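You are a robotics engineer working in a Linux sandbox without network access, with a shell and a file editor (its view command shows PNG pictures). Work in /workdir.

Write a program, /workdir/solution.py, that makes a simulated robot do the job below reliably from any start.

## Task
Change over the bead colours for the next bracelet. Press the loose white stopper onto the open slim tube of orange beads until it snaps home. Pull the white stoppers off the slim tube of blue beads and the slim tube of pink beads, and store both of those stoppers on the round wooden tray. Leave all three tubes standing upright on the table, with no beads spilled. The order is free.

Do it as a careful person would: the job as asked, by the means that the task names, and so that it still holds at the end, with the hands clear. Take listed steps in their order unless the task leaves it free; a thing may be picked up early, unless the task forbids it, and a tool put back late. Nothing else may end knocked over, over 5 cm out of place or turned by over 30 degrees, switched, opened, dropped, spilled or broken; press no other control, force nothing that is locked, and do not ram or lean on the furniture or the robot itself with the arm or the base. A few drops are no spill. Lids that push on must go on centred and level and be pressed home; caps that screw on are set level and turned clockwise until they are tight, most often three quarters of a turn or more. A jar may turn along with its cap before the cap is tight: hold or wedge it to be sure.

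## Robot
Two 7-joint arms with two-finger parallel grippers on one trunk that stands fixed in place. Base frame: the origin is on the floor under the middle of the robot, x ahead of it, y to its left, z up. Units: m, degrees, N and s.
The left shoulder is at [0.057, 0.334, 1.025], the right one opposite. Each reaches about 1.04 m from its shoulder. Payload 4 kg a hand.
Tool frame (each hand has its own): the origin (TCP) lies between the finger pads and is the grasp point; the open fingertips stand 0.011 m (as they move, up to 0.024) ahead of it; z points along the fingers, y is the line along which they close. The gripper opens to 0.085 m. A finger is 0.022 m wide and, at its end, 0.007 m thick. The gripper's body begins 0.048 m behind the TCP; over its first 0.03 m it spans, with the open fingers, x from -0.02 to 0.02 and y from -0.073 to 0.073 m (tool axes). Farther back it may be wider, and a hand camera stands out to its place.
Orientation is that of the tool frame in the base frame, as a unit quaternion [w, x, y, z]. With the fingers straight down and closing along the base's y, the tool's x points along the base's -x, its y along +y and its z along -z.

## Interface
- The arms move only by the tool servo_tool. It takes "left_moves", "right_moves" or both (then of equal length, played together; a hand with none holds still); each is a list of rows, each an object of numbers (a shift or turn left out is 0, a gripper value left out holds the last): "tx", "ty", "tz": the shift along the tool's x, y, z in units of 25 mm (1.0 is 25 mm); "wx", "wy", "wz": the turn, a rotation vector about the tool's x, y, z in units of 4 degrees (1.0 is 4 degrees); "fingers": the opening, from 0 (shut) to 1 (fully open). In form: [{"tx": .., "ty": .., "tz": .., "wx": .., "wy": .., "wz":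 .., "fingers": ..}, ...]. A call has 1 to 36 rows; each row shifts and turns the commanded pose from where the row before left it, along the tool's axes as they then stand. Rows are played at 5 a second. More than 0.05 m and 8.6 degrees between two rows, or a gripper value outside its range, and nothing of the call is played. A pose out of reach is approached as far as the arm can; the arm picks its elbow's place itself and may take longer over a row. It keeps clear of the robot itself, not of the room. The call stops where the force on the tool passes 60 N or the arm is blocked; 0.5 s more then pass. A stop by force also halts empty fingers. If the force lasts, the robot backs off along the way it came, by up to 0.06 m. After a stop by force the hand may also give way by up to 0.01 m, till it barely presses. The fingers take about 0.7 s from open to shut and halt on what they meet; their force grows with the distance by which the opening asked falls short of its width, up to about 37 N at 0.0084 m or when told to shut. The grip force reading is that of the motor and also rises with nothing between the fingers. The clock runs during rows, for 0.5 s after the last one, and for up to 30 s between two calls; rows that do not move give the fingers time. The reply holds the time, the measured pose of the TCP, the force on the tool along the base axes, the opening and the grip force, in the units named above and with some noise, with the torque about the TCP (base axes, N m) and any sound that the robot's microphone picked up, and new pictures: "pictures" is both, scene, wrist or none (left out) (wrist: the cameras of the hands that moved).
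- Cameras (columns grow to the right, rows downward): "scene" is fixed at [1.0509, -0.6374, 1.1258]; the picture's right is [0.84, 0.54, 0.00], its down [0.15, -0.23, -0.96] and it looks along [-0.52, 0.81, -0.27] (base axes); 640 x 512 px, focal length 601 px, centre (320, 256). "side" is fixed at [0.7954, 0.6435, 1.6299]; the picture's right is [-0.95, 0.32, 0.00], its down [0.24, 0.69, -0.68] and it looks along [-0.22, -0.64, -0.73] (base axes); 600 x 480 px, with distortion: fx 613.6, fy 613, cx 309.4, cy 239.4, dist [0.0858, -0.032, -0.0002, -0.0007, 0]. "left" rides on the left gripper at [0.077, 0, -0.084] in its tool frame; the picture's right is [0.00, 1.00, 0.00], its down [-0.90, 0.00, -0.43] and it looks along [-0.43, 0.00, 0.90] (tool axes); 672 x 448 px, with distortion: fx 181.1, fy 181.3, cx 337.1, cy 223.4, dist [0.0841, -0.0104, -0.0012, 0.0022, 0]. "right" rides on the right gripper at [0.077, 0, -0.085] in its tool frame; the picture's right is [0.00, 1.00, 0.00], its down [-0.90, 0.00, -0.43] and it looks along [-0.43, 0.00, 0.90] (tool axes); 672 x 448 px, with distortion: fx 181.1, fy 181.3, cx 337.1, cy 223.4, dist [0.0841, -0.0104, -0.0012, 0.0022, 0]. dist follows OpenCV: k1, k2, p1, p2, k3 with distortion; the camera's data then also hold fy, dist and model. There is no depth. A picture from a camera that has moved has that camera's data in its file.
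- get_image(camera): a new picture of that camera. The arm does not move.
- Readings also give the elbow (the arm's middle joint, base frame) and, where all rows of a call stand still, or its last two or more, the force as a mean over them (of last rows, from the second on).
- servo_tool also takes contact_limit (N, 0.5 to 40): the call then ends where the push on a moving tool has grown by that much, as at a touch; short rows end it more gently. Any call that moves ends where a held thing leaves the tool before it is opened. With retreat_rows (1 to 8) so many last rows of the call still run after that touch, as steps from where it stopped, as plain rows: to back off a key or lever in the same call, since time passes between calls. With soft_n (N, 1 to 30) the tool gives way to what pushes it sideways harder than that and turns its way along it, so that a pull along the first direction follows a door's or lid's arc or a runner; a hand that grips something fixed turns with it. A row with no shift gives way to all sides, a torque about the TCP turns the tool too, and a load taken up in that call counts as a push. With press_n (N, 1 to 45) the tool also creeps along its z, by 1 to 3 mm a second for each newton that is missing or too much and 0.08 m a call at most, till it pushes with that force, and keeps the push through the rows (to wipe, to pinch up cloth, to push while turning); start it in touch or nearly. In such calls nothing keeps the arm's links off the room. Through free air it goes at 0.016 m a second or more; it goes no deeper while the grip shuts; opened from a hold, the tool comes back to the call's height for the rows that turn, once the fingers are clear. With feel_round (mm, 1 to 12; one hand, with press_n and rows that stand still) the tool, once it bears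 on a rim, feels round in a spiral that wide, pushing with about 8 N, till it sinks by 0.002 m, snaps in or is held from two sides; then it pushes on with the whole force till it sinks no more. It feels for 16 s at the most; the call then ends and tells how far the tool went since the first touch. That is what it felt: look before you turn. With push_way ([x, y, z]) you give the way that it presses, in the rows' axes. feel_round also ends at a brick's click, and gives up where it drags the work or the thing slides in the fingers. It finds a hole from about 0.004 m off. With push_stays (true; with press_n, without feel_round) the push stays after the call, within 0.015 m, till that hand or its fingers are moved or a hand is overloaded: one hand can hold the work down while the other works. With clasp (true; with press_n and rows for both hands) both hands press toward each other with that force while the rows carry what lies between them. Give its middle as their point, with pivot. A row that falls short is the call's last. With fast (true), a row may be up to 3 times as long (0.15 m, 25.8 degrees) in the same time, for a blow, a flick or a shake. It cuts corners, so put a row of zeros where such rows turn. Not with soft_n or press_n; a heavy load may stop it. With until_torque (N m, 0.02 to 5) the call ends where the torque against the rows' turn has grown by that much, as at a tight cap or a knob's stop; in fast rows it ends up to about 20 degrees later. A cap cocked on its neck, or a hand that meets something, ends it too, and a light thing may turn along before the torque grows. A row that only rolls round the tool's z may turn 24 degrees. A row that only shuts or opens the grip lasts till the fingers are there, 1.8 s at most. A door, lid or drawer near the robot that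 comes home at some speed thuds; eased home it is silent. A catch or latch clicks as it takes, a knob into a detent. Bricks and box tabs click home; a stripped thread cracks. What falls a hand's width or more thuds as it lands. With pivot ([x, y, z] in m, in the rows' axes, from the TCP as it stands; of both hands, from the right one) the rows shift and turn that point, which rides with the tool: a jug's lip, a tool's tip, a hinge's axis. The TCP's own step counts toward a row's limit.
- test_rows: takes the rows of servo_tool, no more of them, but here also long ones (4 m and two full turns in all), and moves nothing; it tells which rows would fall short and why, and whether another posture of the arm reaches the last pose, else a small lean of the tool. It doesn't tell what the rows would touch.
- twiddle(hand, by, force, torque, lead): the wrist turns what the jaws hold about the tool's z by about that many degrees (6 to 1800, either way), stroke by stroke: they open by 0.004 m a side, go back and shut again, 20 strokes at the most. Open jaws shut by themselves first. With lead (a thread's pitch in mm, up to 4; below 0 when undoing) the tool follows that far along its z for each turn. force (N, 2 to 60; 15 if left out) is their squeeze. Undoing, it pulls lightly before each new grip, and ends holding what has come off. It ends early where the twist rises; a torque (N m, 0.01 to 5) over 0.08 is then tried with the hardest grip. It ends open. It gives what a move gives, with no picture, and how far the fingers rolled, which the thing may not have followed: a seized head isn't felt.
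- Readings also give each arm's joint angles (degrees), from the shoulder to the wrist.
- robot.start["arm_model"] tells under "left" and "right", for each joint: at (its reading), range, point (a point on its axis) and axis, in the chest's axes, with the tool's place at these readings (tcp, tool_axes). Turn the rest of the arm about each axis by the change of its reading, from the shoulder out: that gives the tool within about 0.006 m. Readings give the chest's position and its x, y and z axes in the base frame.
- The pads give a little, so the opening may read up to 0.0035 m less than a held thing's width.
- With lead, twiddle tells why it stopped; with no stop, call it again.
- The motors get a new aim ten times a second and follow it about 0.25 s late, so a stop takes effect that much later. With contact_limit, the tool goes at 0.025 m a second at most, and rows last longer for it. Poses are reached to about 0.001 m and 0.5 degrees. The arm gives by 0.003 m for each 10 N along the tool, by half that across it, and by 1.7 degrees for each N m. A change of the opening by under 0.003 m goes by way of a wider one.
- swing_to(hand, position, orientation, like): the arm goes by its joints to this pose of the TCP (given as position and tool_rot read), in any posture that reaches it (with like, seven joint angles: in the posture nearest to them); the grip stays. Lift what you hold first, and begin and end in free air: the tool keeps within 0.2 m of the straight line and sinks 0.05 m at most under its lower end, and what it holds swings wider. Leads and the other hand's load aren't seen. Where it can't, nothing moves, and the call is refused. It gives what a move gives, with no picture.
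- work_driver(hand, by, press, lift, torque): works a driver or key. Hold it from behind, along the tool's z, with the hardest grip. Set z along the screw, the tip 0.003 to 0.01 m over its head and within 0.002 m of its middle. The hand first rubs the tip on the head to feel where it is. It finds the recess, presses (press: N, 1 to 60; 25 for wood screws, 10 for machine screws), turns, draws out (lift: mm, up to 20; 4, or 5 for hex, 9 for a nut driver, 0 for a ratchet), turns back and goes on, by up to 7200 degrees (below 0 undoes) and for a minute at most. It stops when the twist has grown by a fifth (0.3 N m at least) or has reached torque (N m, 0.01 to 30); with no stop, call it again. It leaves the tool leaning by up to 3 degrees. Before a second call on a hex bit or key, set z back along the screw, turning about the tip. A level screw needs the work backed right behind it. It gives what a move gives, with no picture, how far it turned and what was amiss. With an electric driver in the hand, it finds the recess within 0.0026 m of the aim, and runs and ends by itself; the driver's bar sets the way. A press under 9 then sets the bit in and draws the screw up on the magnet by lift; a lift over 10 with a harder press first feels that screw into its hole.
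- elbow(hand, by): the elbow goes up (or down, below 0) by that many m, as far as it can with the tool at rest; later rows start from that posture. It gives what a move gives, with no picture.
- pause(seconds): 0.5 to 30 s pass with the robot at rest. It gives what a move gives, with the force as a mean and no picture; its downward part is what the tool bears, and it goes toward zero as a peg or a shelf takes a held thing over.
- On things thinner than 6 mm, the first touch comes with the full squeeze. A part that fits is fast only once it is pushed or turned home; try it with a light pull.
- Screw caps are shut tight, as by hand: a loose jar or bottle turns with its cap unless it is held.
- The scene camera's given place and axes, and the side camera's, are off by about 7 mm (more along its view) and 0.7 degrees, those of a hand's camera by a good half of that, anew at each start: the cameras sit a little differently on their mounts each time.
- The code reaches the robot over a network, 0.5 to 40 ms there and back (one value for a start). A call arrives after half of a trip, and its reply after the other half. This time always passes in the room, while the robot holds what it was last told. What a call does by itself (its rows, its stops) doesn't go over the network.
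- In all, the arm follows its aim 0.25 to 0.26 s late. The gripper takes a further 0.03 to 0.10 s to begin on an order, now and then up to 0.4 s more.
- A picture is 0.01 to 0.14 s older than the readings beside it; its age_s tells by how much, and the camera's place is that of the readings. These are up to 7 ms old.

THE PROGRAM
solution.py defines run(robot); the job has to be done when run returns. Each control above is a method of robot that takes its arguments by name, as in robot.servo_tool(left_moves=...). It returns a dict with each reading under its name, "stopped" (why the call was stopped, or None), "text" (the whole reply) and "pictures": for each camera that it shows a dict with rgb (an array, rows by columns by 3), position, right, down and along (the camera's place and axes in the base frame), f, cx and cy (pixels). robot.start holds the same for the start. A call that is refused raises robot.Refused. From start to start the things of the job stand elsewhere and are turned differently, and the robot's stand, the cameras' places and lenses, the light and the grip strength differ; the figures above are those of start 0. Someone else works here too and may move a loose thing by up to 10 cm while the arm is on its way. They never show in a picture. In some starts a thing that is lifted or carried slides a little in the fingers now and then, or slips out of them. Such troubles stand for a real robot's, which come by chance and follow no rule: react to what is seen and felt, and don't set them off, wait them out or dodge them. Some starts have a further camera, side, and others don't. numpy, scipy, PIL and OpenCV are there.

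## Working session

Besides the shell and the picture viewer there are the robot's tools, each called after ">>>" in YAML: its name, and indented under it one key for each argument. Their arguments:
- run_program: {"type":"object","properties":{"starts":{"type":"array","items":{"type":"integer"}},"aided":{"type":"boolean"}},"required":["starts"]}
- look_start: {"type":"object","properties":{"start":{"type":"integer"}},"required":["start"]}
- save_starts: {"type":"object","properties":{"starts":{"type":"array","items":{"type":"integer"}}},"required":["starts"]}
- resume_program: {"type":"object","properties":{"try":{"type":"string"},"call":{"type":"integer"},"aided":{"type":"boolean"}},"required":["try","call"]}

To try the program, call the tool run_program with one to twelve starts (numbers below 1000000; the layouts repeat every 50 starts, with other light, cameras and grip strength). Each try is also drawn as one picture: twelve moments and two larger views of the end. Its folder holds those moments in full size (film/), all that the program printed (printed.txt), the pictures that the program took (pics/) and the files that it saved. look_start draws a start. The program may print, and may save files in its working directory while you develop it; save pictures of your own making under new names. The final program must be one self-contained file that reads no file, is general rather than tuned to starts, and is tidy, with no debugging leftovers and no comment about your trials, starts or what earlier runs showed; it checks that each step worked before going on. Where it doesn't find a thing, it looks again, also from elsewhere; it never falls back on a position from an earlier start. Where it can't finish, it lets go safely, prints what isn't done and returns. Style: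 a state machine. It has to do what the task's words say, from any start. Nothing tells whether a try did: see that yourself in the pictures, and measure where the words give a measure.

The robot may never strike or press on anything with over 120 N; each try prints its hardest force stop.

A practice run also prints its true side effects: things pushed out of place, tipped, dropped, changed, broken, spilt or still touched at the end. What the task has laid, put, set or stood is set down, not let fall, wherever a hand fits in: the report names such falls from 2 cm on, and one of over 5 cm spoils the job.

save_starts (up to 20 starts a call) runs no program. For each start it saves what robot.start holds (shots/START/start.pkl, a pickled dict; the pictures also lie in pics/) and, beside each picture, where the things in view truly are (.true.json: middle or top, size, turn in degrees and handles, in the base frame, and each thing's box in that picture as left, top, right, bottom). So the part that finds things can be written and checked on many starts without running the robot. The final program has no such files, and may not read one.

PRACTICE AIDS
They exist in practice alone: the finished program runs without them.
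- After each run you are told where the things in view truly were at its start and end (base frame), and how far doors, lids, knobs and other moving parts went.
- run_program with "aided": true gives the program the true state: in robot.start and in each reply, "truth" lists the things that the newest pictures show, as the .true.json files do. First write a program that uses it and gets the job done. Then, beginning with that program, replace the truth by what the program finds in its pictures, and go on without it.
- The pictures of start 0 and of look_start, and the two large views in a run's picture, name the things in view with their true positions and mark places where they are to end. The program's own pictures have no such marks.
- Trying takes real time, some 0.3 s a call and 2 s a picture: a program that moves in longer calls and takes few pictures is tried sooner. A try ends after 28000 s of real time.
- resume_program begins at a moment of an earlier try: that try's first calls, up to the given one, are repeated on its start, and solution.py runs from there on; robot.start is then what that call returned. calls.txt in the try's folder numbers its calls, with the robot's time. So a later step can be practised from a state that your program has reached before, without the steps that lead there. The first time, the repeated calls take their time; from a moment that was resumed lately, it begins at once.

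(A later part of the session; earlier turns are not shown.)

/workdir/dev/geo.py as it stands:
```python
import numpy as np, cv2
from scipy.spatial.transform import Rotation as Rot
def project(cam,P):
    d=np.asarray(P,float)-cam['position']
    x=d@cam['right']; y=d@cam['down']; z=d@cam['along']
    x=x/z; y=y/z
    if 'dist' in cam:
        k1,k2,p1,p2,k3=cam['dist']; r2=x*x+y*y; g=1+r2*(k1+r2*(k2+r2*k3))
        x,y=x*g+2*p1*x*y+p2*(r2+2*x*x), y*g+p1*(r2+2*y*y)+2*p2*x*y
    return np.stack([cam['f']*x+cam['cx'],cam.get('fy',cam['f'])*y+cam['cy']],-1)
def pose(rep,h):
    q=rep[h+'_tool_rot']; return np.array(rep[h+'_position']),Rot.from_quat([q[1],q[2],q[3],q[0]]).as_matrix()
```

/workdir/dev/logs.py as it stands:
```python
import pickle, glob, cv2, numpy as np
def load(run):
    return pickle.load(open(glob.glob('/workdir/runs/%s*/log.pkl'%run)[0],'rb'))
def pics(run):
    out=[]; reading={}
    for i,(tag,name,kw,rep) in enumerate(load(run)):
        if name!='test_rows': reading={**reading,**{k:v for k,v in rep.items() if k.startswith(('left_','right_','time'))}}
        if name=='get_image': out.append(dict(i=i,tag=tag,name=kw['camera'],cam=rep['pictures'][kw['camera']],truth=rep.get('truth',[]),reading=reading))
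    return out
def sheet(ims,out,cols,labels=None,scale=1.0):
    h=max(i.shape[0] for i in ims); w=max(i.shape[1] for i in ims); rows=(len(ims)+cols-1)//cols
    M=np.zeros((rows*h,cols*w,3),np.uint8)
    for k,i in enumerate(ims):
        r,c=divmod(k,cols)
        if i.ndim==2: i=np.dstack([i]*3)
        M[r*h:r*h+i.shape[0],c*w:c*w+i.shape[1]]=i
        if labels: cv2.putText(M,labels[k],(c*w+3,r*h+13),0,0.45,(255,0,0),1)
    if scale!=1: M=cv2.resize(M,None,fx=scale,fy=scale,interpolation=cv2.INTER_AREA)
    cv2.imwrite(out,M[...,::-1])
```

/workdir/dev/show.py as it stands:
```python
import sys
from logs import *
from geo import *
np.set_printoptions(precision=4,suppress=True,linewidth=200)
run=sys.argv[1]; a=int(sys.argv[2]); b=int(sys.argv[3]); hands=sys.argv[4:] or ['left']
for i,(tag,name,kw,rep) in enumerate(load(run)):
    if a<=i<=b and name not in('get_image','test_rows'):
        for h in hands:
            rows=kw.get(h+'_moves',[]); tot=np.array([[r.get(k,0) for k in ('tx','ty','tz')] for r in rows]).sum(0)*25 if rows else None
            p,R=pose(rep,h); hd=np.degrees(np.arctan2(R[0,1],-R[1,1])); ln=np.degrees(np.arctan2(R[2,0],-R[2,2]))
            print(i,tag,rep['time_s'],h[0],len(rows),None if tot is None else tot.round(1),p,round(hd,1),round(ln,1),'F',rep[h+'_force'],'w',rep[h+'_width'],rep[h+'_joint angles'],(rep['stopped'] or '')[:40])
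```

View /workdir/runs/016_start536/film.png

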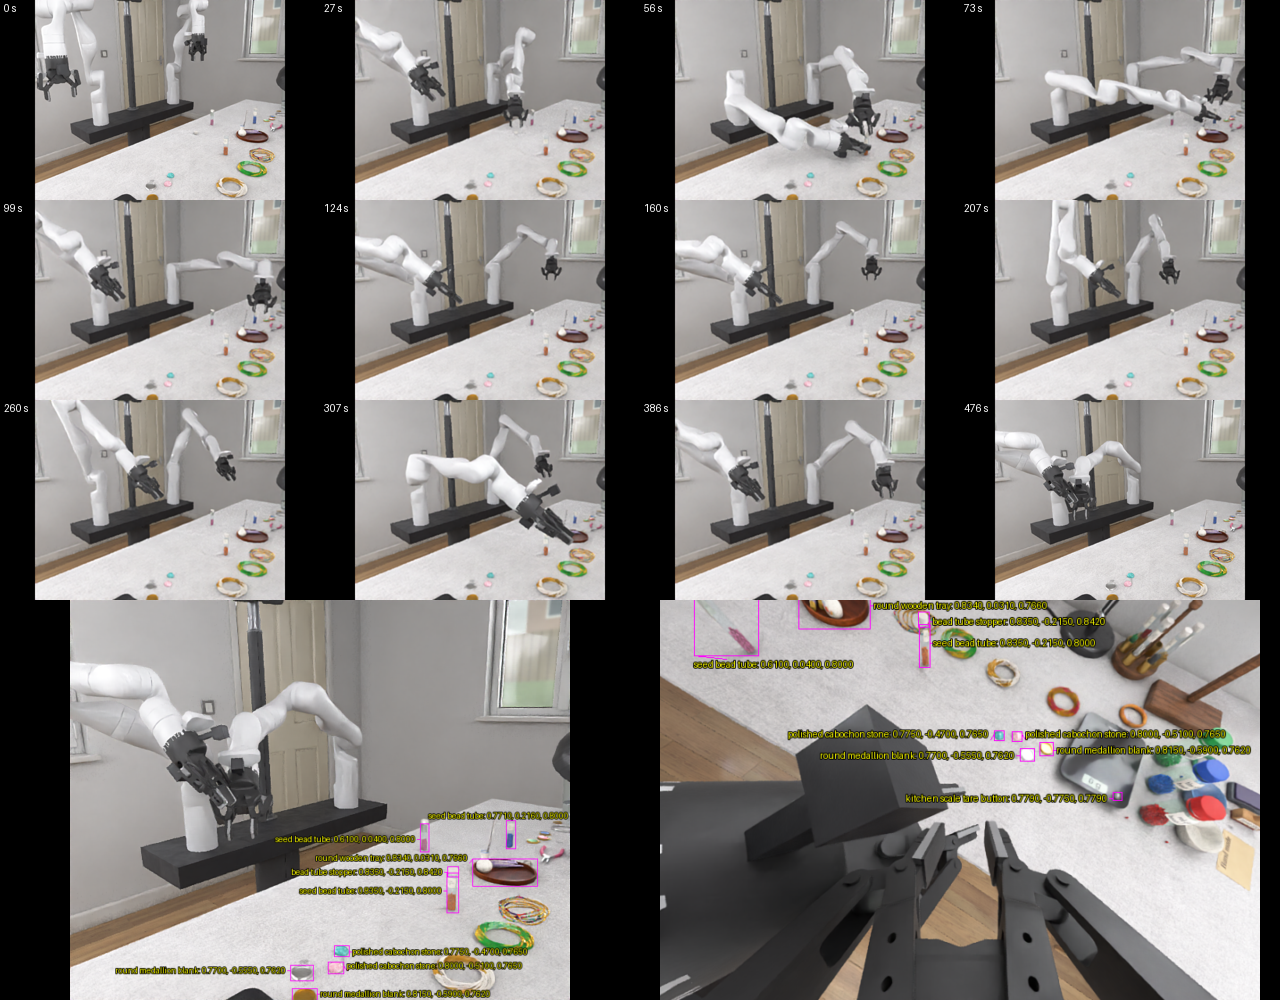

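```bash
cd /workdir/dev; export OMP_NUM_THREADS=1; python show.py 016_start536 50 66 left | cut -c1-220; python show.py 016_start536 336 357 left right | cut -c1-220
cat > t_tmp.py <<'E'
from env import *
P=pics('016_start536')
S=[p for p in P if 50<p['i']<92]
print([(p['i'],p['name'],p['tag']) for p in S])
sheet([p['cam']['rgb'] for p in S[:6]],'m1.png',2,['%d %s'%(p['i'],p['name']) for p in S[:6]])
E
python t_tmp.py
```

```text
50 blue pull 80.4 l 7 [ 21.7   0.  -15.2] [0.7668 0.2283 0.8866] -79.9 55.0 F [0.6, -0.3, 0.0] w 0.0202 [-27.8, 77.6, -58.3, 43.5, 1.2, 68.3, 88.5] 
51 blue withdraw 82.1 l 0 None [0.7668 0.2284 0.8866] -79.9 55.0 F [0.7, -0.1, -1.5] w 0.0202 [-27.9, 77.6, -58.3, 43.4, 1.2, 68.3, 88.5] 
52 blue withdraw 84.0 l 0 None [0.7668 0.2283 0.8866] -79.9 55.0 F [-0.1, 0.2, 0.1] w 0.0202 [-27.8, 77.6, -58.3, 43.4, 1.2, 68.3, 88.5] 
53 blue withdraw 85.8 l 6 [ 42.8   0.  -30. ] [0.7671 0.2291 0.9387] -79.9 55.0 F [0.4, -0.1, 0.1] w 0.0202 [-27.3, 73.7, -58.6, 41.2, 0.2, 72.2, 85.4] 
55 blue store 92.4 l 30 [49.1 52.2 58.4] [0.748  0.1372 0.9389] -50.0 42.1 F [-0.4, -0.2, 0.7] w 0.02 [-17.5, 50.1, -40.8, 77.2, 1.0, 29.2, 46.4] 
58 blue store 95.6 l 6 [ 71.7 -49.4  82.1] [0.8471 0.0687 0.9396] -72.1 58.8 F [0.0, 0.7, -0.1] w 0.02 [-9.3, 78.2, -58.3, 28.8, 0.5, 60.2, 75.1] 
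61 blue store 97.3 l 6 [-87.    0.   52.3] [0.8508 0.0691 0.9079] -71.8 59.3 F [0.3, 1.0, 5.0] w 0.0 [-9.9, 80.7, -58.2, 30.2, -0.1, 57.3, 78.3] stopped in row 5 (left hand): the held t
62 blue recover 98.9 l 3 [0 0 0] [0.8481 0.0681 0.8941] -72.0 59.0 F [0.3, 0.3, -1.1] w 0.0377 [-10.0, 81.5, -58.1, 30.7, -0.1, 56.9, 78.5] 
63 blue recover 99.8 l 2 [ 27.2   4.3 -17.1] [0.8447 0.0678 0.9265] -71.9 58.7 F [-0.3, 0.5, -0.3] w 0.0377 [-9.8, 78.7, -57.6, 30.4, -0.4, 58.9, 75.5] 
64 blue recover 100.8 l 2 [11.5 -1.6 -7.1] [0.8457 0.0679 0.9397] -72.7 58.8 F [-0.6, -0.4, 0.3] w 0.0377 [-9.3, 78.0, -57.6, 29.0, -0.3, 60.4, 75.7] 
66 blue survey 104.7 l 12 [-177.1  227.1 -291.1] [0.4701 0.2421 0.9708] -42.6 48.0 F [0.3, 0.4, 0.7] w 0.0377 [-73.7, 33.9, -80.4, 134.4, -11.3, 3.3, 59.9] 
337 blue inspect 441.5 l 18 [132.9 632.3 203.3] [ 0.5059 -0.4555  0.9341] -41.1 55.2 F [7.1, 34.9, 3.4] w 0.037 [80.4, 65.3, 39.0, 49.3, -16.3, 21.1, -25.6] 
337 blue inspect 441.5 r 18 [-247.7  116.4 -227.8] [ 0.457  -0.4696  0.9889] 29.9 41.6 F [-7.5, -33.9, -3.4] w 0.0368 [-100.5, 57.5, -99.5, 118.1, 45.4, 42.0, 17.5] 
338 blue inspect 442.8 l 4 [ 5.  29.8 -2.7] [ 0.4747 -0.4367  0.9076] -38.7 44.8 F [0.0, 2.2, -1.9] w 0.0379 [80.8, 65.7, 39.0, 44.3, -17.0, 36.2, -26.1] stopped in row 4 (left hand): the arm wa
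338 blue inspect 442.8 r 4 [ 10.  -15.5   7.4] [ 0.4357 -0.4649  0.9713] 32.1 36.6 F [-1.9, -2.1, 0.0] w 0.0383 [-99.9, 57.1, -99.9, 119.4, 46.9, 46.2, 16.7] stopped in row 4 (left hand): the arm wa
340 blue survey 447.9 l 18 [-259.4 -513.2 -361.9] [0.454  0.2399 0.9923] -40.5 47.4 F [-0.5, 0.0, -0.3] w 0.0379 [-33.4, 4.1, -20.4, 136.9, 98.6, -34.7, -56.2] 
340 blue survey 447.9 r 18 [ 119.1 -161.   107. ] [ 0.4721 -0.2396  0.9708] 41.5 48.1 F [-0.3, 0.6, 0.1] w 0.0376 [-73.1, 35.4, -82.2, 134.7, 52.2, 2.9, -4.9] 
341 blue survey 449.3 l 4 [ -8.4 -10.4  24. ] [0.4707 0.2394 0.9691] -42.2 48.0 F [0.9, 0.0, 0.4] w 0.0379 [-33.0, 11.7, -20.3, 135.6, 93.9, -34.5, -48.2] 
341 blue survey 449.3 r 0 None [ 0.4722 -0.2398  0.9708] 41.6 48.1 F [0.0, 0.2, -0.1] w 0.0376 [-73.1, 35.3, -82.2, 134.7, 52.2, 2.9, -4.9] 
342 blue survey 453.5 l 0 None [0.4703 0.2393 0.9705] -42.0 48.0 F [-0.4, 0.9, 0.4] w 0.0379 [-73.3, 34.7, -81.6, 134.7, 27.9, 2.5, 19.8] 
342 blue survey 453.5 r 0 None [ 0.4721 -0.2398  0.9708] 41.5 48.1 F [-0.3, 0.2, 0.2] w 0.0376 [-73.1, 35.4, -82.2, 134.7, 52.2, 2.9, -4.9] 
346 blue inspect 459.2 l 18 [279.6 530.6 396.7] [ 0.4907 -0.4662  0.9348] -42.1 55.7 F [-9.4, 36.5, -0.1] w 0.0375 [63.3, 63.3, -14.7, 48.0, -109.8, -31.1, 106.7] 
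346 blue inspect 459.2 r 18 [ -79.5  161.4 -109.8] [ 0.4646 -0.4706  0.992 ] 29.1 42.2 F [8.6, -37.8, 0.1] w 0.0353 [-99.7, 57.9, -100.0, 118.0, 47.7, 41.7, 14.9] 
347 blue inspect 460.5 l 3 [ 7.2 11.7  1.6] [ 0.5072 -0.4822  0.9315] -40.7 58.5 F [-0.2, 0.0, -0.4] w 0.0379 [65.2, 67.9, -13.1, 40.3, -108.5, -33.9, 107.9] stopped in row 3 (right hand): the arm w
347 blue inspect 460.5 r 3 [  3.2 -20.2   5.5] [ 0.4794 -0.4911  0.9912] 31.0 42.6 F [0.5, -2.2, -0.5] w 0.0386 [-98.8, 59.9, -100.3, 117.2, 54.7, 41.9, 15.8] stopped in row 3 (right hand): the arm w
349 blue survey 465.6 l 20 [-269.2 -518.1 -427.6] [0.4556 0.2409 0.9945] -40.8 46.9 F [0.3, 0.3, 0.5] w 0.0379 [-81.6, 31.6, -92.4, 134.9, 30.7, 7.3, 12.9] 
349 blue survey 465.6 r 20 [  83.2 -208.8  113.4] [ 0.471  -0.2371  0.9694] 41.7 47.5 F [-0.1, -0.5, -0.4] w 0.0374 [-72.4, 34.9, -82.2, 134.7, 59.0, 3.3, -12.2] 
350 blue survey 467.7 l 4 [-10.3  -8.6  25. ] [0.4696 0.2389 0.9704] -41.8 48.1 F [-0.9, -0.3, -0.1] w 0.0379 [-73.3, 34.8, -81.8, 134.9, 32.7, 2.4, 14.6] 
350 blue survey 467.7 r 4 [-1.4  1.5 -2.4] [ 0.4695 -0.2396  0.9699] 41.5 48.0 F [0.5, 1.2, 0.4] w 0.0374 [-73.4, 35.2, -82.5, 135.2, 59.3, 2.8, -11.9] 
354 blue inspect 474.0 l 18 [279.6 530.6 396.7] [ 0.499  -0.4628  0.9372] -41.4 56.4 F [-6.8, 39.5, -3.3] w 0.037 [65.1, 62.8, -8.3, 48.1, -115.3, -29.0, 107.3] 
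354 blue inspect 474.0 r 18 [ -79.5  161.4 -109.8] [ 0.4638 -0.4741  0.9934] 28.7 41.9 F [7.8, -40.3, 4.9] w 0.0354 [-99.4, 59.8, -101.8, 117.6, 50.2, 44.3, 12.4] 
355 blue inspect 475.3 l 4 [ 2.8 19.7 -0.4] [ 0.5059 -0.4797  0.9267] -40.0 57.2 F [-0.4, -0.7, -1.1] w 0.0382 [66.2, 67.5, -8.9, 40.2, -116.0, -32.6, 110.1] stopped in row 4 (right hand): the arm w
355 blue inspect 475.3 r 4 [  4.  -22.9   8.1] [ 0.4742 -0.4934  0.9885] 30.7 40.9 F [0.2, -2.0, -1.1] w 0.039 [-98.7, 60.6, -102.3, 118.6, 59.6, 44.2, 11.5] stopped in row 4 (right hand): the arm w
[(56, 'left', 'blue store'), (59, 'left', 'blue store'), (60, 'right', 'blue store'), (67, 'left', 'blue survey'), (68, 'right', 'blue survey'), (71, 'left', 'blue find'), (72, 'right', 'blue find'), (75, 'left', 'blue find'), (78, 'left', 'blue find'), (81, 'left', 'blue find'), (82, 'right', 'blue find'), (85, 'left', 'blue find'), (86, 'right', 'blue find'), (89, 'left', 'blue find'), (90, 'right', 'blue find')]
```

View /workdir/dev/m1.png

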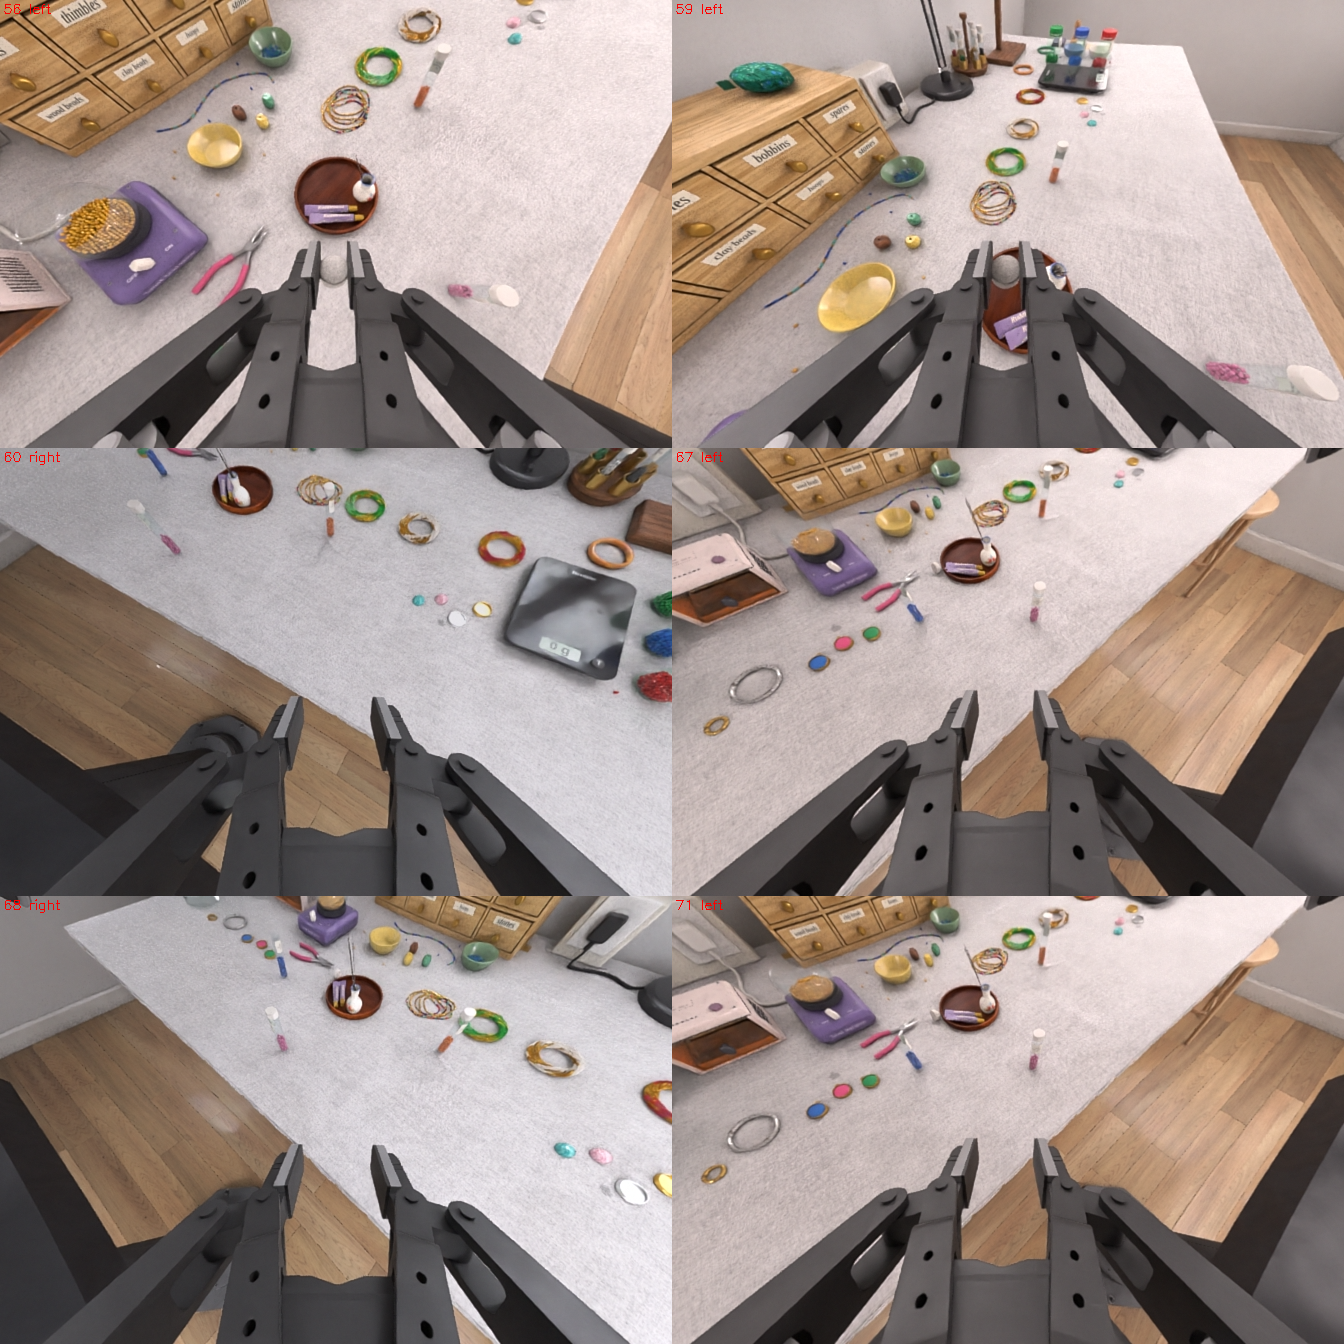

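```bash
cd /workdir; cat runs/016_start1078/notes.txt | cut -c1-230; cd dev;  export OMP_NUM_THREADS=1; python - <<'E'
from logs import *
import numpy as np
for d in sorted(glob.glob('/workdir/runs/*/log.pkl')):
    n=d.split('/')[-2]
    if int(n[:3])<6: continue
    L=pickle.load(open(d,'rb'))
    for i,(tag,name,kw,rep) in enumerate(L):
        if name=='servo_tool' and (('left the tool' in (rep['stopped'] or '')) or 'thud' in rep['text']):
            ws=[(L[k][3]['left_width']) for k in range(max(i-14,1),i) if L[k][1]=='servo_tool']
            print(n,i,tag,rep['time_s'],'z',rep['left_position'][2],'thud' in rep['text'],(rep['stopped'] or '')[:50],ws[-7:], rep['left_gripper_force'])
E
```

```text
3 14.3 wake -> SURVEY  (cpu 0.0)
7 15.2 survey -> CHOOSE {'p': ([0.7561, 0.2268]), 'b': ([0.5624, 0.1213]), 'o': ([ 0.5401, -0.1028])} tray [0.884  0.0325] vase [0.8579 0.0014] edge 0.520 (cpu 1.4)
11 17.6 find -> CHOOSE [ 0.673 -0.123] rest 0 0 margin 1.05 (cpu 3.3)
11 17.6 choose -> INSPECT Grasp(hand='left', heading=(-60.0), pick=55.0, put=55.0, z=0.7662) (cpu 0.1)
17 26.4 inspect -> PICK [ 0.6709 -0.1213] rest 0 0 margin 1.34 (cpu 0.7)
21 32.4 pick -> WITHDRAW Grip(hand='left', lean=(55.0), width=0.0196, level=True, head=([-0.0101, -0.    ,  0.0222])) (cpu 0.0)
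22    34.1 ['heard: thud']
22 34.1 choose -> HOLD Stance(hold=((70.0), 70.0), pinch=((-70.0), (55.0))) (cpu 0.0)
24    35.3 ['stopped in row 4 (left hand): the held thing left the tool; the commanded pose i']
24   !! hold stopped in row 4 (left hand): the held thing left the tool; the commanded pose is now the measured one
25 36.6 recover -> SURVEY  (cpu 0.0)
30 40.6 survey -> CHOOSE {'p': ([0.7563, 0.2273]), 'b': ([0.5621, 0.1225]), 'o': ([ 0.5402, -0.1023])} tray [0.881 0.031] vase [0.8571 0.0029] edge 0.520 (cpu 0.9)
34 42.5 find -> CHOOSE [ 0.685 -0.117] rest 0 0 margin 0.11 (cpu 3.4)
34 42.5 choose -> INSPECT Grasp(hand='left', heading=(-50.0), pick=45.0, put=45.0, z=0.7662) (cpu 0.1)
40 52.4 inspect -> PICK [ 0.6838 -0.1125] rest 0 0 margin 0.13 (cpu 0.7)
44 58.6 pick -> WITHDRAW Grip(hand='left', lean=(45.0), width=0.0198, level=True, head=([-0.0091, -0.    ,  0.0214])) (cpu 0.0)
45 60.3 choose -> HOLD Stance(hold=((60.0), 70.0), pinch=((-70.0), (45.0))) (cpu 0.0)
55 70.7 hold -> PRESS [ 0.5414 -0.1035] w 0.0185 (cpu 0.2)
58    77.0 ['the left tool went since the first touch: [0.0, 0.0002, -0.0008]', 'heard: snap', 'stopped in row 6 (left hand): it sank and bears again, or is held from two sides']
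60 79.6 press -> WITHDRAW  (cpu 0.0)
64 85.5 choose -> HOLD Stance(hold=((60.0), 70.0), pinch=((-70.0), 45.0)) (cpu 0.0)
75 97.4 hold -> PULL [0.5623 0.1217] w 0.0184 (cpu 0.2)
78    102.8 ['heard: pop']
78 102.8 pull -> WITHDRAW Grip(hand='left', lean=(45.0), width=0.0198, level=True, head=([-0.0061, -0.    ,  0.0196])) (cpu 0.0)
87    117.3 ['heard: thud, thud', 'stopped in row 6 (left hand): the held thing left the tool; the commanded pose i']
87   !! store stopped in row 6 (left hand): the held thing left the tool; the commanded pose is now the measured one
88 118.6 recover -> SURVEY  (cpu 0.0)
92 122.4 survey -> CHOOSE {'p': ([0.7569, 0.2271]), 'b': ([0.5626, 0.1214]), 'o': ([ 0.5415, -0.104 ])} tray [0.8825 0.0325] vase [0.857  0.0022] edge 0.520 (cpu 0.9)
99 130.1 find -> CHOOSE  (cpu 2.7)
99 130.1 choose -> HOLD Stance(hold=((70.0), 66.0), pinch=((-80.0), 55.0)) (cpu 0.0)
108 140.8 hold -> PULL [0.7565 0.2273] w 0.0184 (cpu 0.3)
111    146.3 ['heard: pop']
111 146.3 pull -> WITHDRAW Grip(hand='left', lean=(55.0), width=0.0202, level=True, head=([-0.0067, -0.    ,  0.0203])) (cpu 0.0)
116    153.9 ['stopped in row 10 (left hand): the held thing left the tool; the commanded pose ']
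116   !! store stopped in row 10 (left hand): the held thing left the tool; the commanded pose is now the measured one
117 155.8 recover -> SURVEY  (cpu 0.0)
122 159.1 survey -> CHOOSE {'p': ([0.7572, 0.227 ]), 'b': ([0.5619, 0.1208]), 'o': ([ 0.541 , -0.1033])} tray [0.881  0.0325] vase [0.8571 0.0024] edge 0.520 (cpu 1.0)
126 160.9 find -> CHOOSE [0.805 0.117] rest 180 0 margin 0.21 (cpu 3.3)
126 160.9 choose -> INSPECT Grasp(hand='left', heading=(-40.0), pick=25.0, put=25.0, z=0.762) (cpu 0.1)
133 170.6 inspect -> PICK [0.8027 0.1193] rest 180 0 margin 0.37 (cpu 0.8)
137 176.4 pick -> WITHDRAW Grip(hand='left', lean=(25.0), width=0.0201, level=False, head=([-0.0063,  0.    ,  0.018 ])) (cpu 0.0)
155 195.6 store -> CHOOSE  (cpu 1.4)
164 204.3 check -> DONE  (cpu 1.0)
007_start1 98 pink tray near 118.7 z 0.8242 False stopped in row 5 (left hand): the held thing left  [0.0197, 0.0197, 0.0197, 0.0197, 0.0179, 0.0179, 0.0179] 26.3
007_start8 59 blue up 80.5 z 0.9391 True stopped in row 4 (left hand): the held thing left  [0.0386, 0.0386, 0.0203, 0.0203, 0.0203, 0.0203, 0.0203] 29.2
007_start9 15 fetch lifted 27.9 z 0.9419 True  [0.0383, 0.0383, 0.0383, 0.0197, 0.0197] 7.8
007_start9 17 fetch lifted 28.9 z 0.9401 False stopped in row 2 (left hand): the held thing left  [0.0383, 0.0383, 0.0383, 0.0197, 0.0197, 0.0001] 29.1
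008_start15 32 tilt -40 near 53.9 z 0.97 False stopped in row 10 (right hand): the held thing lef [0.0852, 0.0852, 0.0852, 0.0852, 0.0852, 0.0852, 0.0852] 0.0
008_start16 35 tilt -10 near 62.2 z 0.9701 False stopped in row 3 (right hand): the held thing left [0.0851, 0.0851, 0.0851, 0.0851, 0.0851, 0.0851, 0.0851] 0.1
009_start7 66 blue store 97.5 z 0.9388 True stopped in row 6 (left hand): the held thing left  [0.0197, 0.0197, 0.0197, 0.0197, 0.0197, 0.019, 0.019] 35.9
010_start6 52 orange hold 69.1 z 0.9385 True stopped in row 5 (left hand): the held thing left  [0.0385, 0.0385, 0.0385, 0.0385, 0.0194, 0.0194, 0.0194] 34.6
010_start6 74 orange withdraw 91.3 z 0.8727 True stopped in row 5 (left hand): the held thing left  [0.0378, 0.0378, 0.0378, 0.0378, 0.0193, 0.0193, 0.0193] 34.3
010_start8 31 orange press 48.0 z 0.8737 False stopped in row 2 (left hand): the held thing left  [0.0196, 0.0197, 0.0192, 0.0192, 0.0192, 0.0192, 0.0192] 29.4
010_start9 22 orange withdraw 36.4 z 0.94 True  [0.0383, 0.0383, 0.0383, 0.0383, 0.0383, 0.0195, 0.0195] 0.0
010_start9 24 orange hold 37.5 z 0.9404 True stopped in row 4 (left hand): the held thing left  [0.0383, 0.0383, 0.0383, 0.0383, 0.0195, 0.0195, 0.0184] 27.1
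011_start15 131 pink store 183.9 z 0.941 True  [0.0202, 0.0202, 0.0202, 0.0202, 0.0202, 0.0202, 0.0202] 38.0
011_start16 91 pink store 143.3 z 0.9417 True  [0.0385, 0.0385, 0.0199, 0.0199, 0.0199, 0.0199, 0.0199] 23.9
011_start6 23 orange lay_down 34.9 z 0.9911 True stopped in row 3 (right hand): the held thing left [0.0853, 0.0853, 0.0853, 0.0853, 0.0853, 0.0853, 0.0853] 0.1
012_start122 28 hook 45.2 z 0.9898 True  [0.038, 0.038, 0.0194, 0.0194, 0.0194, 0.0194, 0.0194] 0.0
012_start223 24 hook 38.6 z 0.9206 True  [0.0381, 0.0381, 0.0381, 0.02, 0.02, 0.02, 0.02] 0.1
012_start223 92 orange hold 133.2 z 0.9432 True stopped in row 18 (left hand): the held thing left [0.038, 0.038, 0.038, 0.038, 0.0194, 0.0194, 0.0194] 24.3
012_start324 24 hook 37.8 z 0.9209 True  [0.0376, 0.0376, 0.0376, 0.0202, 0.0202, 0.0202, 0.0202] 0.1
012_start425 32 hook 48.5 z 0.9894 True  [0.0383, 0.0383, 0.0203, 0.0203, 0.0203, 0.0203, 0.0199] 0.0
012_start425 243 blue store 297.4 z 0.9423 True stopped in row 6 (left hand): the held thing left  [0.0197, 0.0197, 0.0197, 0.0197, 0.0197, 0.0192, 0.0192] 17.5
012_start527 27 hook 43.3 z 0.9921 True  [0.0383, 0.0383, 0.0196, 0.0196, 0.0196, 0.0196, 0.0196] 0.0
012_start527 464 hook 585.6 z 0.9216 True  [0.0202, 0.0202, 0.0202, 0.0202, 0.0202, 0.0202, 0.0202] 0.1
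012_start628 26 hook 45.8 z 0.9893 True  [0.0385, 0.0385, 0.0201, 0.0201, 0.0201, 0.0201, 0.0201] 0.1
012_start628 321 hook 391.5 z 0.9773 True stopped in row 7 (left hand): the held thing left  [0.0381, 0.02, 0.02, 0.02, 0.02, 0.02, 0.02] 15.7
012_start628 345 blue withdraw 422.3 z 0.9411 True  [0.0387, 0.0387, 0.0387, 0.0387, 0.0387, 0.0202, 0.0202] 17.5
012_start628 413 hook 511.6 z 0.9198 True  [0.0381, 0.0204, 0.0204, 0.0204, 0.0204, 0.0204, 0.0204] 0.1
012_start729 24 hook 39.2 z 0.9195 True  [0.0379, 0.0379, 0.0379, 0.02, 0.02, 0.0196, 0.0196] 0.1
012_start729 83 hook 118.4 z 0.9184 True  [0.0205, 0.0205, 0.0205, 0.0205, 0.0205, 0.0205, 0.0205] 0.1
012_start729 145 hook 210.3 z 0.9882 True  [0.0199, 0.0199, 0.0199, 0.0199, 0.0199, 0.0199, 0.0199] 0.1
012_start830 24 hook 37.6 z 0.9204 True  [0.0381, 0.0385, 0.0378, 0.0198, 0.0198, 0.0198, 0.0198] 0.1
012_start830 80 hook 124.8 z 0.919 True  [0.0374, 0.0203, 0.0203, 0.0203, 0.0203, 0.0203, 0.0203] 0.1
016_start1078 21 orange withdraw 34.1 z 0.9412 True  [0.0853, 0.0384, 0.0384, 0.0384, 0.0384, 0.0196, 0.0196] 0.0
016_start1078 23 orange hold 35.3 z 0.9389 False stopped in row 4 (left hand): the held thing left  [0.0384, 0.0384, 0.0384, 0.0384, 0.0196, 0.0196, 0.0185] 25.2
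016_start1078 86 blue store 117.3 z 0.94 True stopped in row 6 (left hand): the held thing left  [0.0198, 0.0198, 0.0198, 0.0198, 0.0198, 0.0198, 0.0198] 27.6
016_start1078 115 pink store 153.9 z 0.9401 False stopped in row 10 (left hand): the held thing left [0.0379, 0.0379, 0.0202, 0.0202, 0.0202, 0.0202, 0.0202] 28.0
016_start536 61 blue store 97.3 z 0.9079 True stopped in row 5 (left hand): the held thing left  [0.0202, 0.0202, 0.0202, 0.0202, 0.0202, 0.02, 0.02] 29.1
```

View /workdir/runs/016_start1078/film.png

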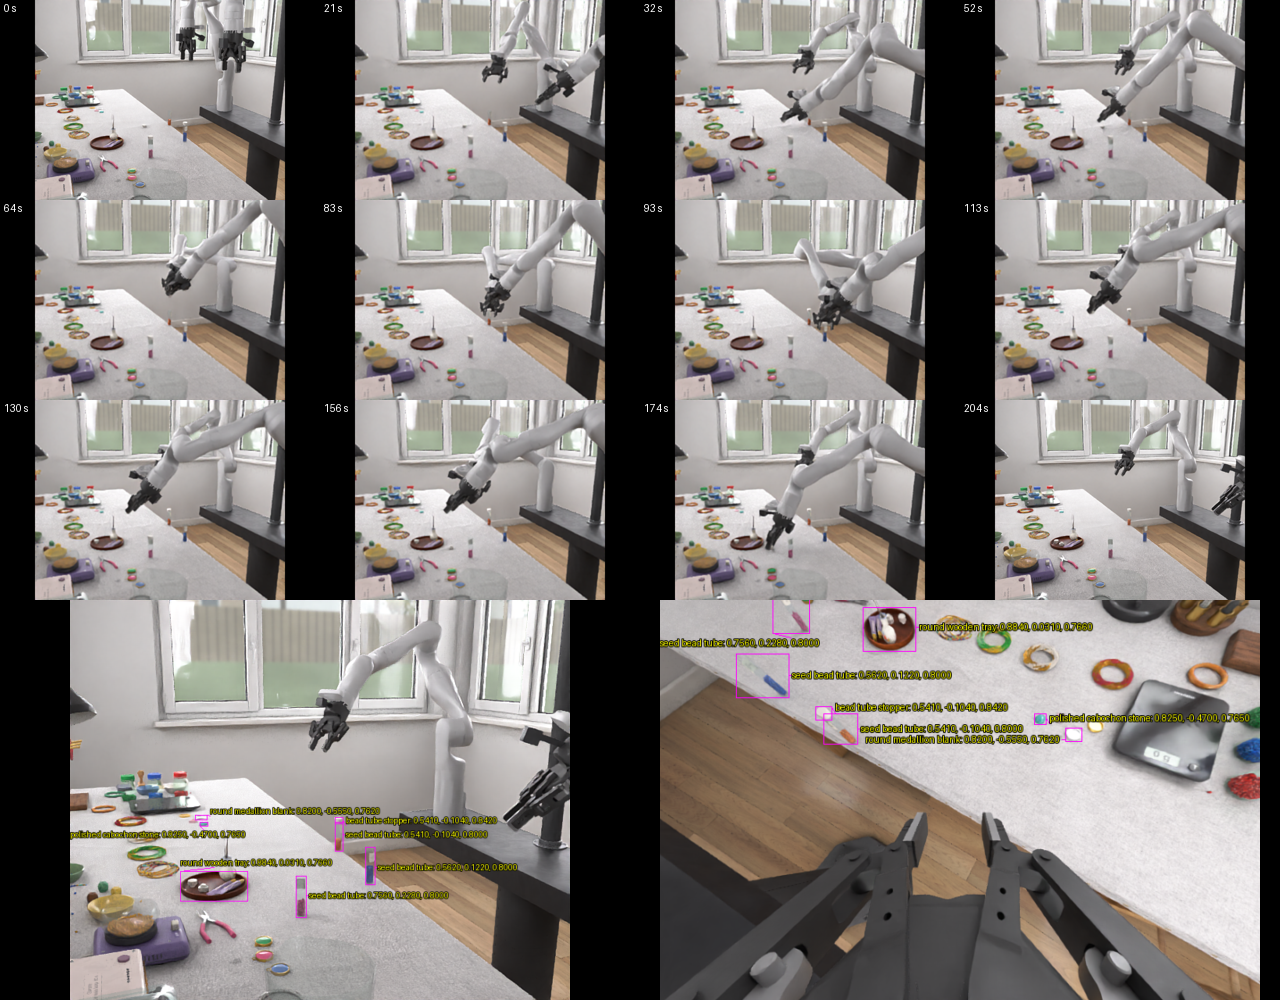

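```bash
cd /workdir; tail -20 runs/009_start7/printed.txt | cut -c1-200; cat dev/h_drop.py; cd dev; python brief.py 012 | cut -c1-900; python - <<'E'
from logs import *
L=load('012_start425')
import re
for i,(tag,name,kw,rep) in enumerate(L):
    if i>235 and name=='servo_tool' and ('heard' in rep['text']): print(i,tag,[l for l in rep['text'].split('\n') if 'heard' in l])
E
```

```text
STORE: stopped in row 6 (left hand): the held thing left the tool; the commanded pose is now the measured one
The job is done.
166.6 wake survey find inspect pick hold press hold pull recover survey find hold pull store check

def HOOK(job, robot):
    """development only: let the stopper fall on purpose, tilted"""
    rng = np.random.default_rng(int(abs(robot.start['left_position'][0]) * 1e4 + robot.start['pictures']['left']['rgb'].sum()) % 100000)
    left = {'orange': 1, 'blue': int(rng.random() < .6), 'pink': int(rng.random() < .3)}
    def wrap(name):
        f = getattr(job, name)
        def g():
            if job.grip and job.grip.hand == UPPER and left[job.colour]:
                left[job.colour] -= 1; rig = job.rig; robot.tag = 'hook'
                xy = np.array([job.scene.edge + rng.uniform(.1, .2), rng.uniform(-.15, .25)])
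                lean = rng.choice([5., -15., -25.])
                rig.go_over({UPPER: np.array([[*xy, .92, -40., lean]])})
                rig.grip(UPPER, .04, .04); rig.grip(UPPER, 0.0); robot.say('HOOK drop', xy, lean); robot.tag = ''
                raise Setback('test drop')
            return f()
        setattr(job, name, g)
    wrap('hold'); wrap('store')
== 012_start122
find11(0,0 m0.68 T0/6mm) [l -50 55>55] inspect19(0,0 m0.89 T0/1mm) pick 
  DROP find50(47,151 m0.26 T?) find73(94,-122 m0.12 T?) [r 10 55>55] !!inspect:no stopper where one was seen find104(47,-91 m0.16 T?) find124(47,-4 m0.20 T?) [l -10 55>55] !!inspect:no stopper where one was seen find155(47,148 m0.11 T?) [r 0 55>55] !!inspect:no stopper where one was seen find183(47,-136 m0.07 T?) find205(94,169 m0.47 T?) [r -10 55>-20] !!inspect:no stopper where one was seen find234(47,-49 m0.36 T?) find hold pull store hold pull store check
== 012_start223
find11(0,0 m0.56 T0/2mm) [l -30 55>55] inspect17(0,0 m0.89 T0/0mm) pick 
  DROP find35(94,-33 m0.84 T94/4mm) [r 40 55>55] inspect41(94,-30 m2.01 T94/1mm) pick lay_down find60(94,-45 m0.74 T94/3mm) [l -35 -15>60] inspect66(94,-44 m2.09 T94/1mm) turn find80(0,0 m0.36 T0/3mm) [l -50 55>55] inspect86(0,0 m0.59 T0/0mm) pick !!hold:stopped in row 18 (left hand): find102(180,0 m0.15 T180/5mm) [l -50 55>55] inspect108(180,0 m0.60 T180/1mm) pick lay_down find127(180,0 m0.79 T180/0mm) [r 30 60>-15] inspect134(180,0 m1.50 T180/1mm) turn find149(94,-166 m0.49 T94/3mm) [r 23 60>-15] inspect155(94,-149 m1.95 T94/1mm) [r 30 60>-15] inspect162(94,-149 m3.07 T94/1mm) turn find178(0,0 m0.34 T0/2mm) [l -50 55>55] inspect184(0,0 m0.52 T0/0mm) pick hold press hold pull store hold pull store check
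== 012_start324
find11(0,0 m0.99 T0/3mm) [l -50 55>55] inspect17(0,0 m1.18 T0/1mm) pick 
  DROP find36(47,-109 m0.05 T0/3mm) [l -99 8>55] inspect43(0,0 m0.09 T0/0mm) [l -50 55>55] inspect50(0,0 m0.18 T0/0mm) pick hold press (test) (test) hold pull store hold pull store check
== 012_start425
find16(0,0 m0.79 T0/4mm) [l -20 55>55] inspect23(0,0 m0.92 T0/0mm) pick 
  DROP find59(47,76 m0.23 T?) find80(47,-74 m0.53 T?) [r 95 55>8] !!inspect:no stopper where one was seen find112(94,-36 m0.05 T?) [r -36 -15>60] !!inspect:no stopper where one was seen find143(94,163 m0.01 T?) find167(47,111 m0.08 T?) [l -50 55>55] !!inspect:no stopper where one was seen find198(47,-13 m0.30 T?) find hold pull !!store:stopped in row 6 (left hand): find hold pull store check
== 012_start527
find11(0,0 m0.96 T0/2mm) [l -50 55>55] inspect18(0,0 m1.34 T0/0mm) pick 
  DROP find52(94,96 m0.18 T?) find74(47,105 m0.03 T?) [r -20 55>55] !!inspect:no stopper where one was seen find105(47,-124 m0.14 T?) find128(47,-151 m0.07 T?) [l 10 55>55] !!inspect:no stopper where one was seen find159(0,0 m0.16 T?) [l -40 55>55] !!inspect:no stopper where one was seen find191(47,-12 m0.23 T?) find214(47,-102 m0.41 T?) find239(47,22 m0.20 T?) [r 20 55>55] !!inspect:no stopper where one was seen find269(47,-17 m0.18 T?) find291(47,-6 m0.07 T?) [r -10 55>55] !!inspect:no stopper where one was seen find322(47,-133 m0.23 T?) [r 46 55>8] !!inspect:no stopper where one was seen find351(47,121 m0.38 T?) [r -30 55>55] (test) !!inspect:no stopper where one was seen find384(47,-154 m0.17 T?) find hold pull store hold pull 
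  DROP find475(47,-48 m0.63 T47/4mm) [l -50 55>55] inspect482(47,-46 m2.71 T47/1mm) pick store check
== 012_start628
find11(0,0 m1.15 T0/3mm) [l -70 55>55] inspect17(0,0 m1.33 T0/0mm) pick 
  DROP find52(47,-136 m0.23 T?) find67(47,131 m0.29 T?) find86(47,151 m0.24 T?) [r 0 55>55] !!inspect:no stopper where one was seen find115(94,-177 m0.00 T?) find135(47,98 m0.19 T?) [r -30 55>55] !!inspect:no stopper where one was seen find166(94,-162 m0.23 T?) find187(47,-64 m0.05 T?) find209(47,-45 m0.70 T?) find230(47,36 m0.81 T?) find251(47,-133 m0.02 T?) find275(94,157 m0.12 T?) [r -22 55>-20] !!inspect:no stopper where one was seen find hold pull 
  DROP find334(47,13 m0.21 T180/7mm) [l 10 55>55] inspect341(180,0 m0.41 T180/1mm) pick find366(180,0 m0.09 T180/3mm) [l -50 55>55] inspect372(180,0 m0.80 T180/0mm) pick store hold pull 
  DROP find424(0,0 m0.49 T0/2mm) [l -100 55>55] inspect430(0,0 m0.66 T0/0mm) pick store check
== 012_start729
find11(0,0 m0.93 T0/3mm) [l -50 55>55] inspect17(0,0 m1.13 T0/0mm) pick 
  DROP find35(0,0 m0.17 T0/1mm) [l -50 55>55] inspect42(0,0 m0.28 T0/0mm) pick hold press hold pull 
  DROP find94(0,0 m0.89 T0/2mm) [l -50 55>55] inspect101(0,0 m1.21 T0/0mm) pick store hold pull 
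  DROP find156(0,0 m0.43 T0/2mm) [l -50 55>55] inspect162(0,0 m0.67 T0/1mm) pick store check
== 012_start830
find11(0,0 m1.09 T0/4mm) [l 30 55>55] inspect17(0,0 m1.11 T0/1mm) pick 
  DROP find35(0,0 m0.18 T0/3mm) [l -70 55>55] inspect41(0,0 m0.61 T0/0mm) pick hold press hold pull 
  DROP find91(47,-50 m0.02 T180/4mm) [l 20 55>55] inspect97(180,0 m0.25 T180/0mm) pick (test) (test) (test) (test) REFUSED (test) (test) (test) (test) !!store:out of reach (test) (test) (test) (test) REFUSED (test) (test) (test) (test) !!store:out of reach (test) (test) (test) (test) REFUSED (test) (test) (test) (test) !!store:out of reach (test) (test) (test) (test) REFUSED (test) (test) (test) (test) !!store:out of reach (test) (test) (test) (test) REFUSED (test) (test) (test) (test) !!store:out of reach (test) (test) (test) (test) REFUSED (test) (test) (test) (test) !!store:out of reach (test) (test) (test) (test) REFUSED (test) (test) (test) (test) !!store:out of reach (test) (test) (test) (test) REFUSED (test) (test) (test) (test) !!store:out of reach (test) (test) (test) (test) REFUSED (test) (test) (test) (test) !!store:out of reach (test) (test) (test) (test) REFUSED (test) (test
243 blue store ['heard: thud']
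269 pink pull ['heard: pop']
```

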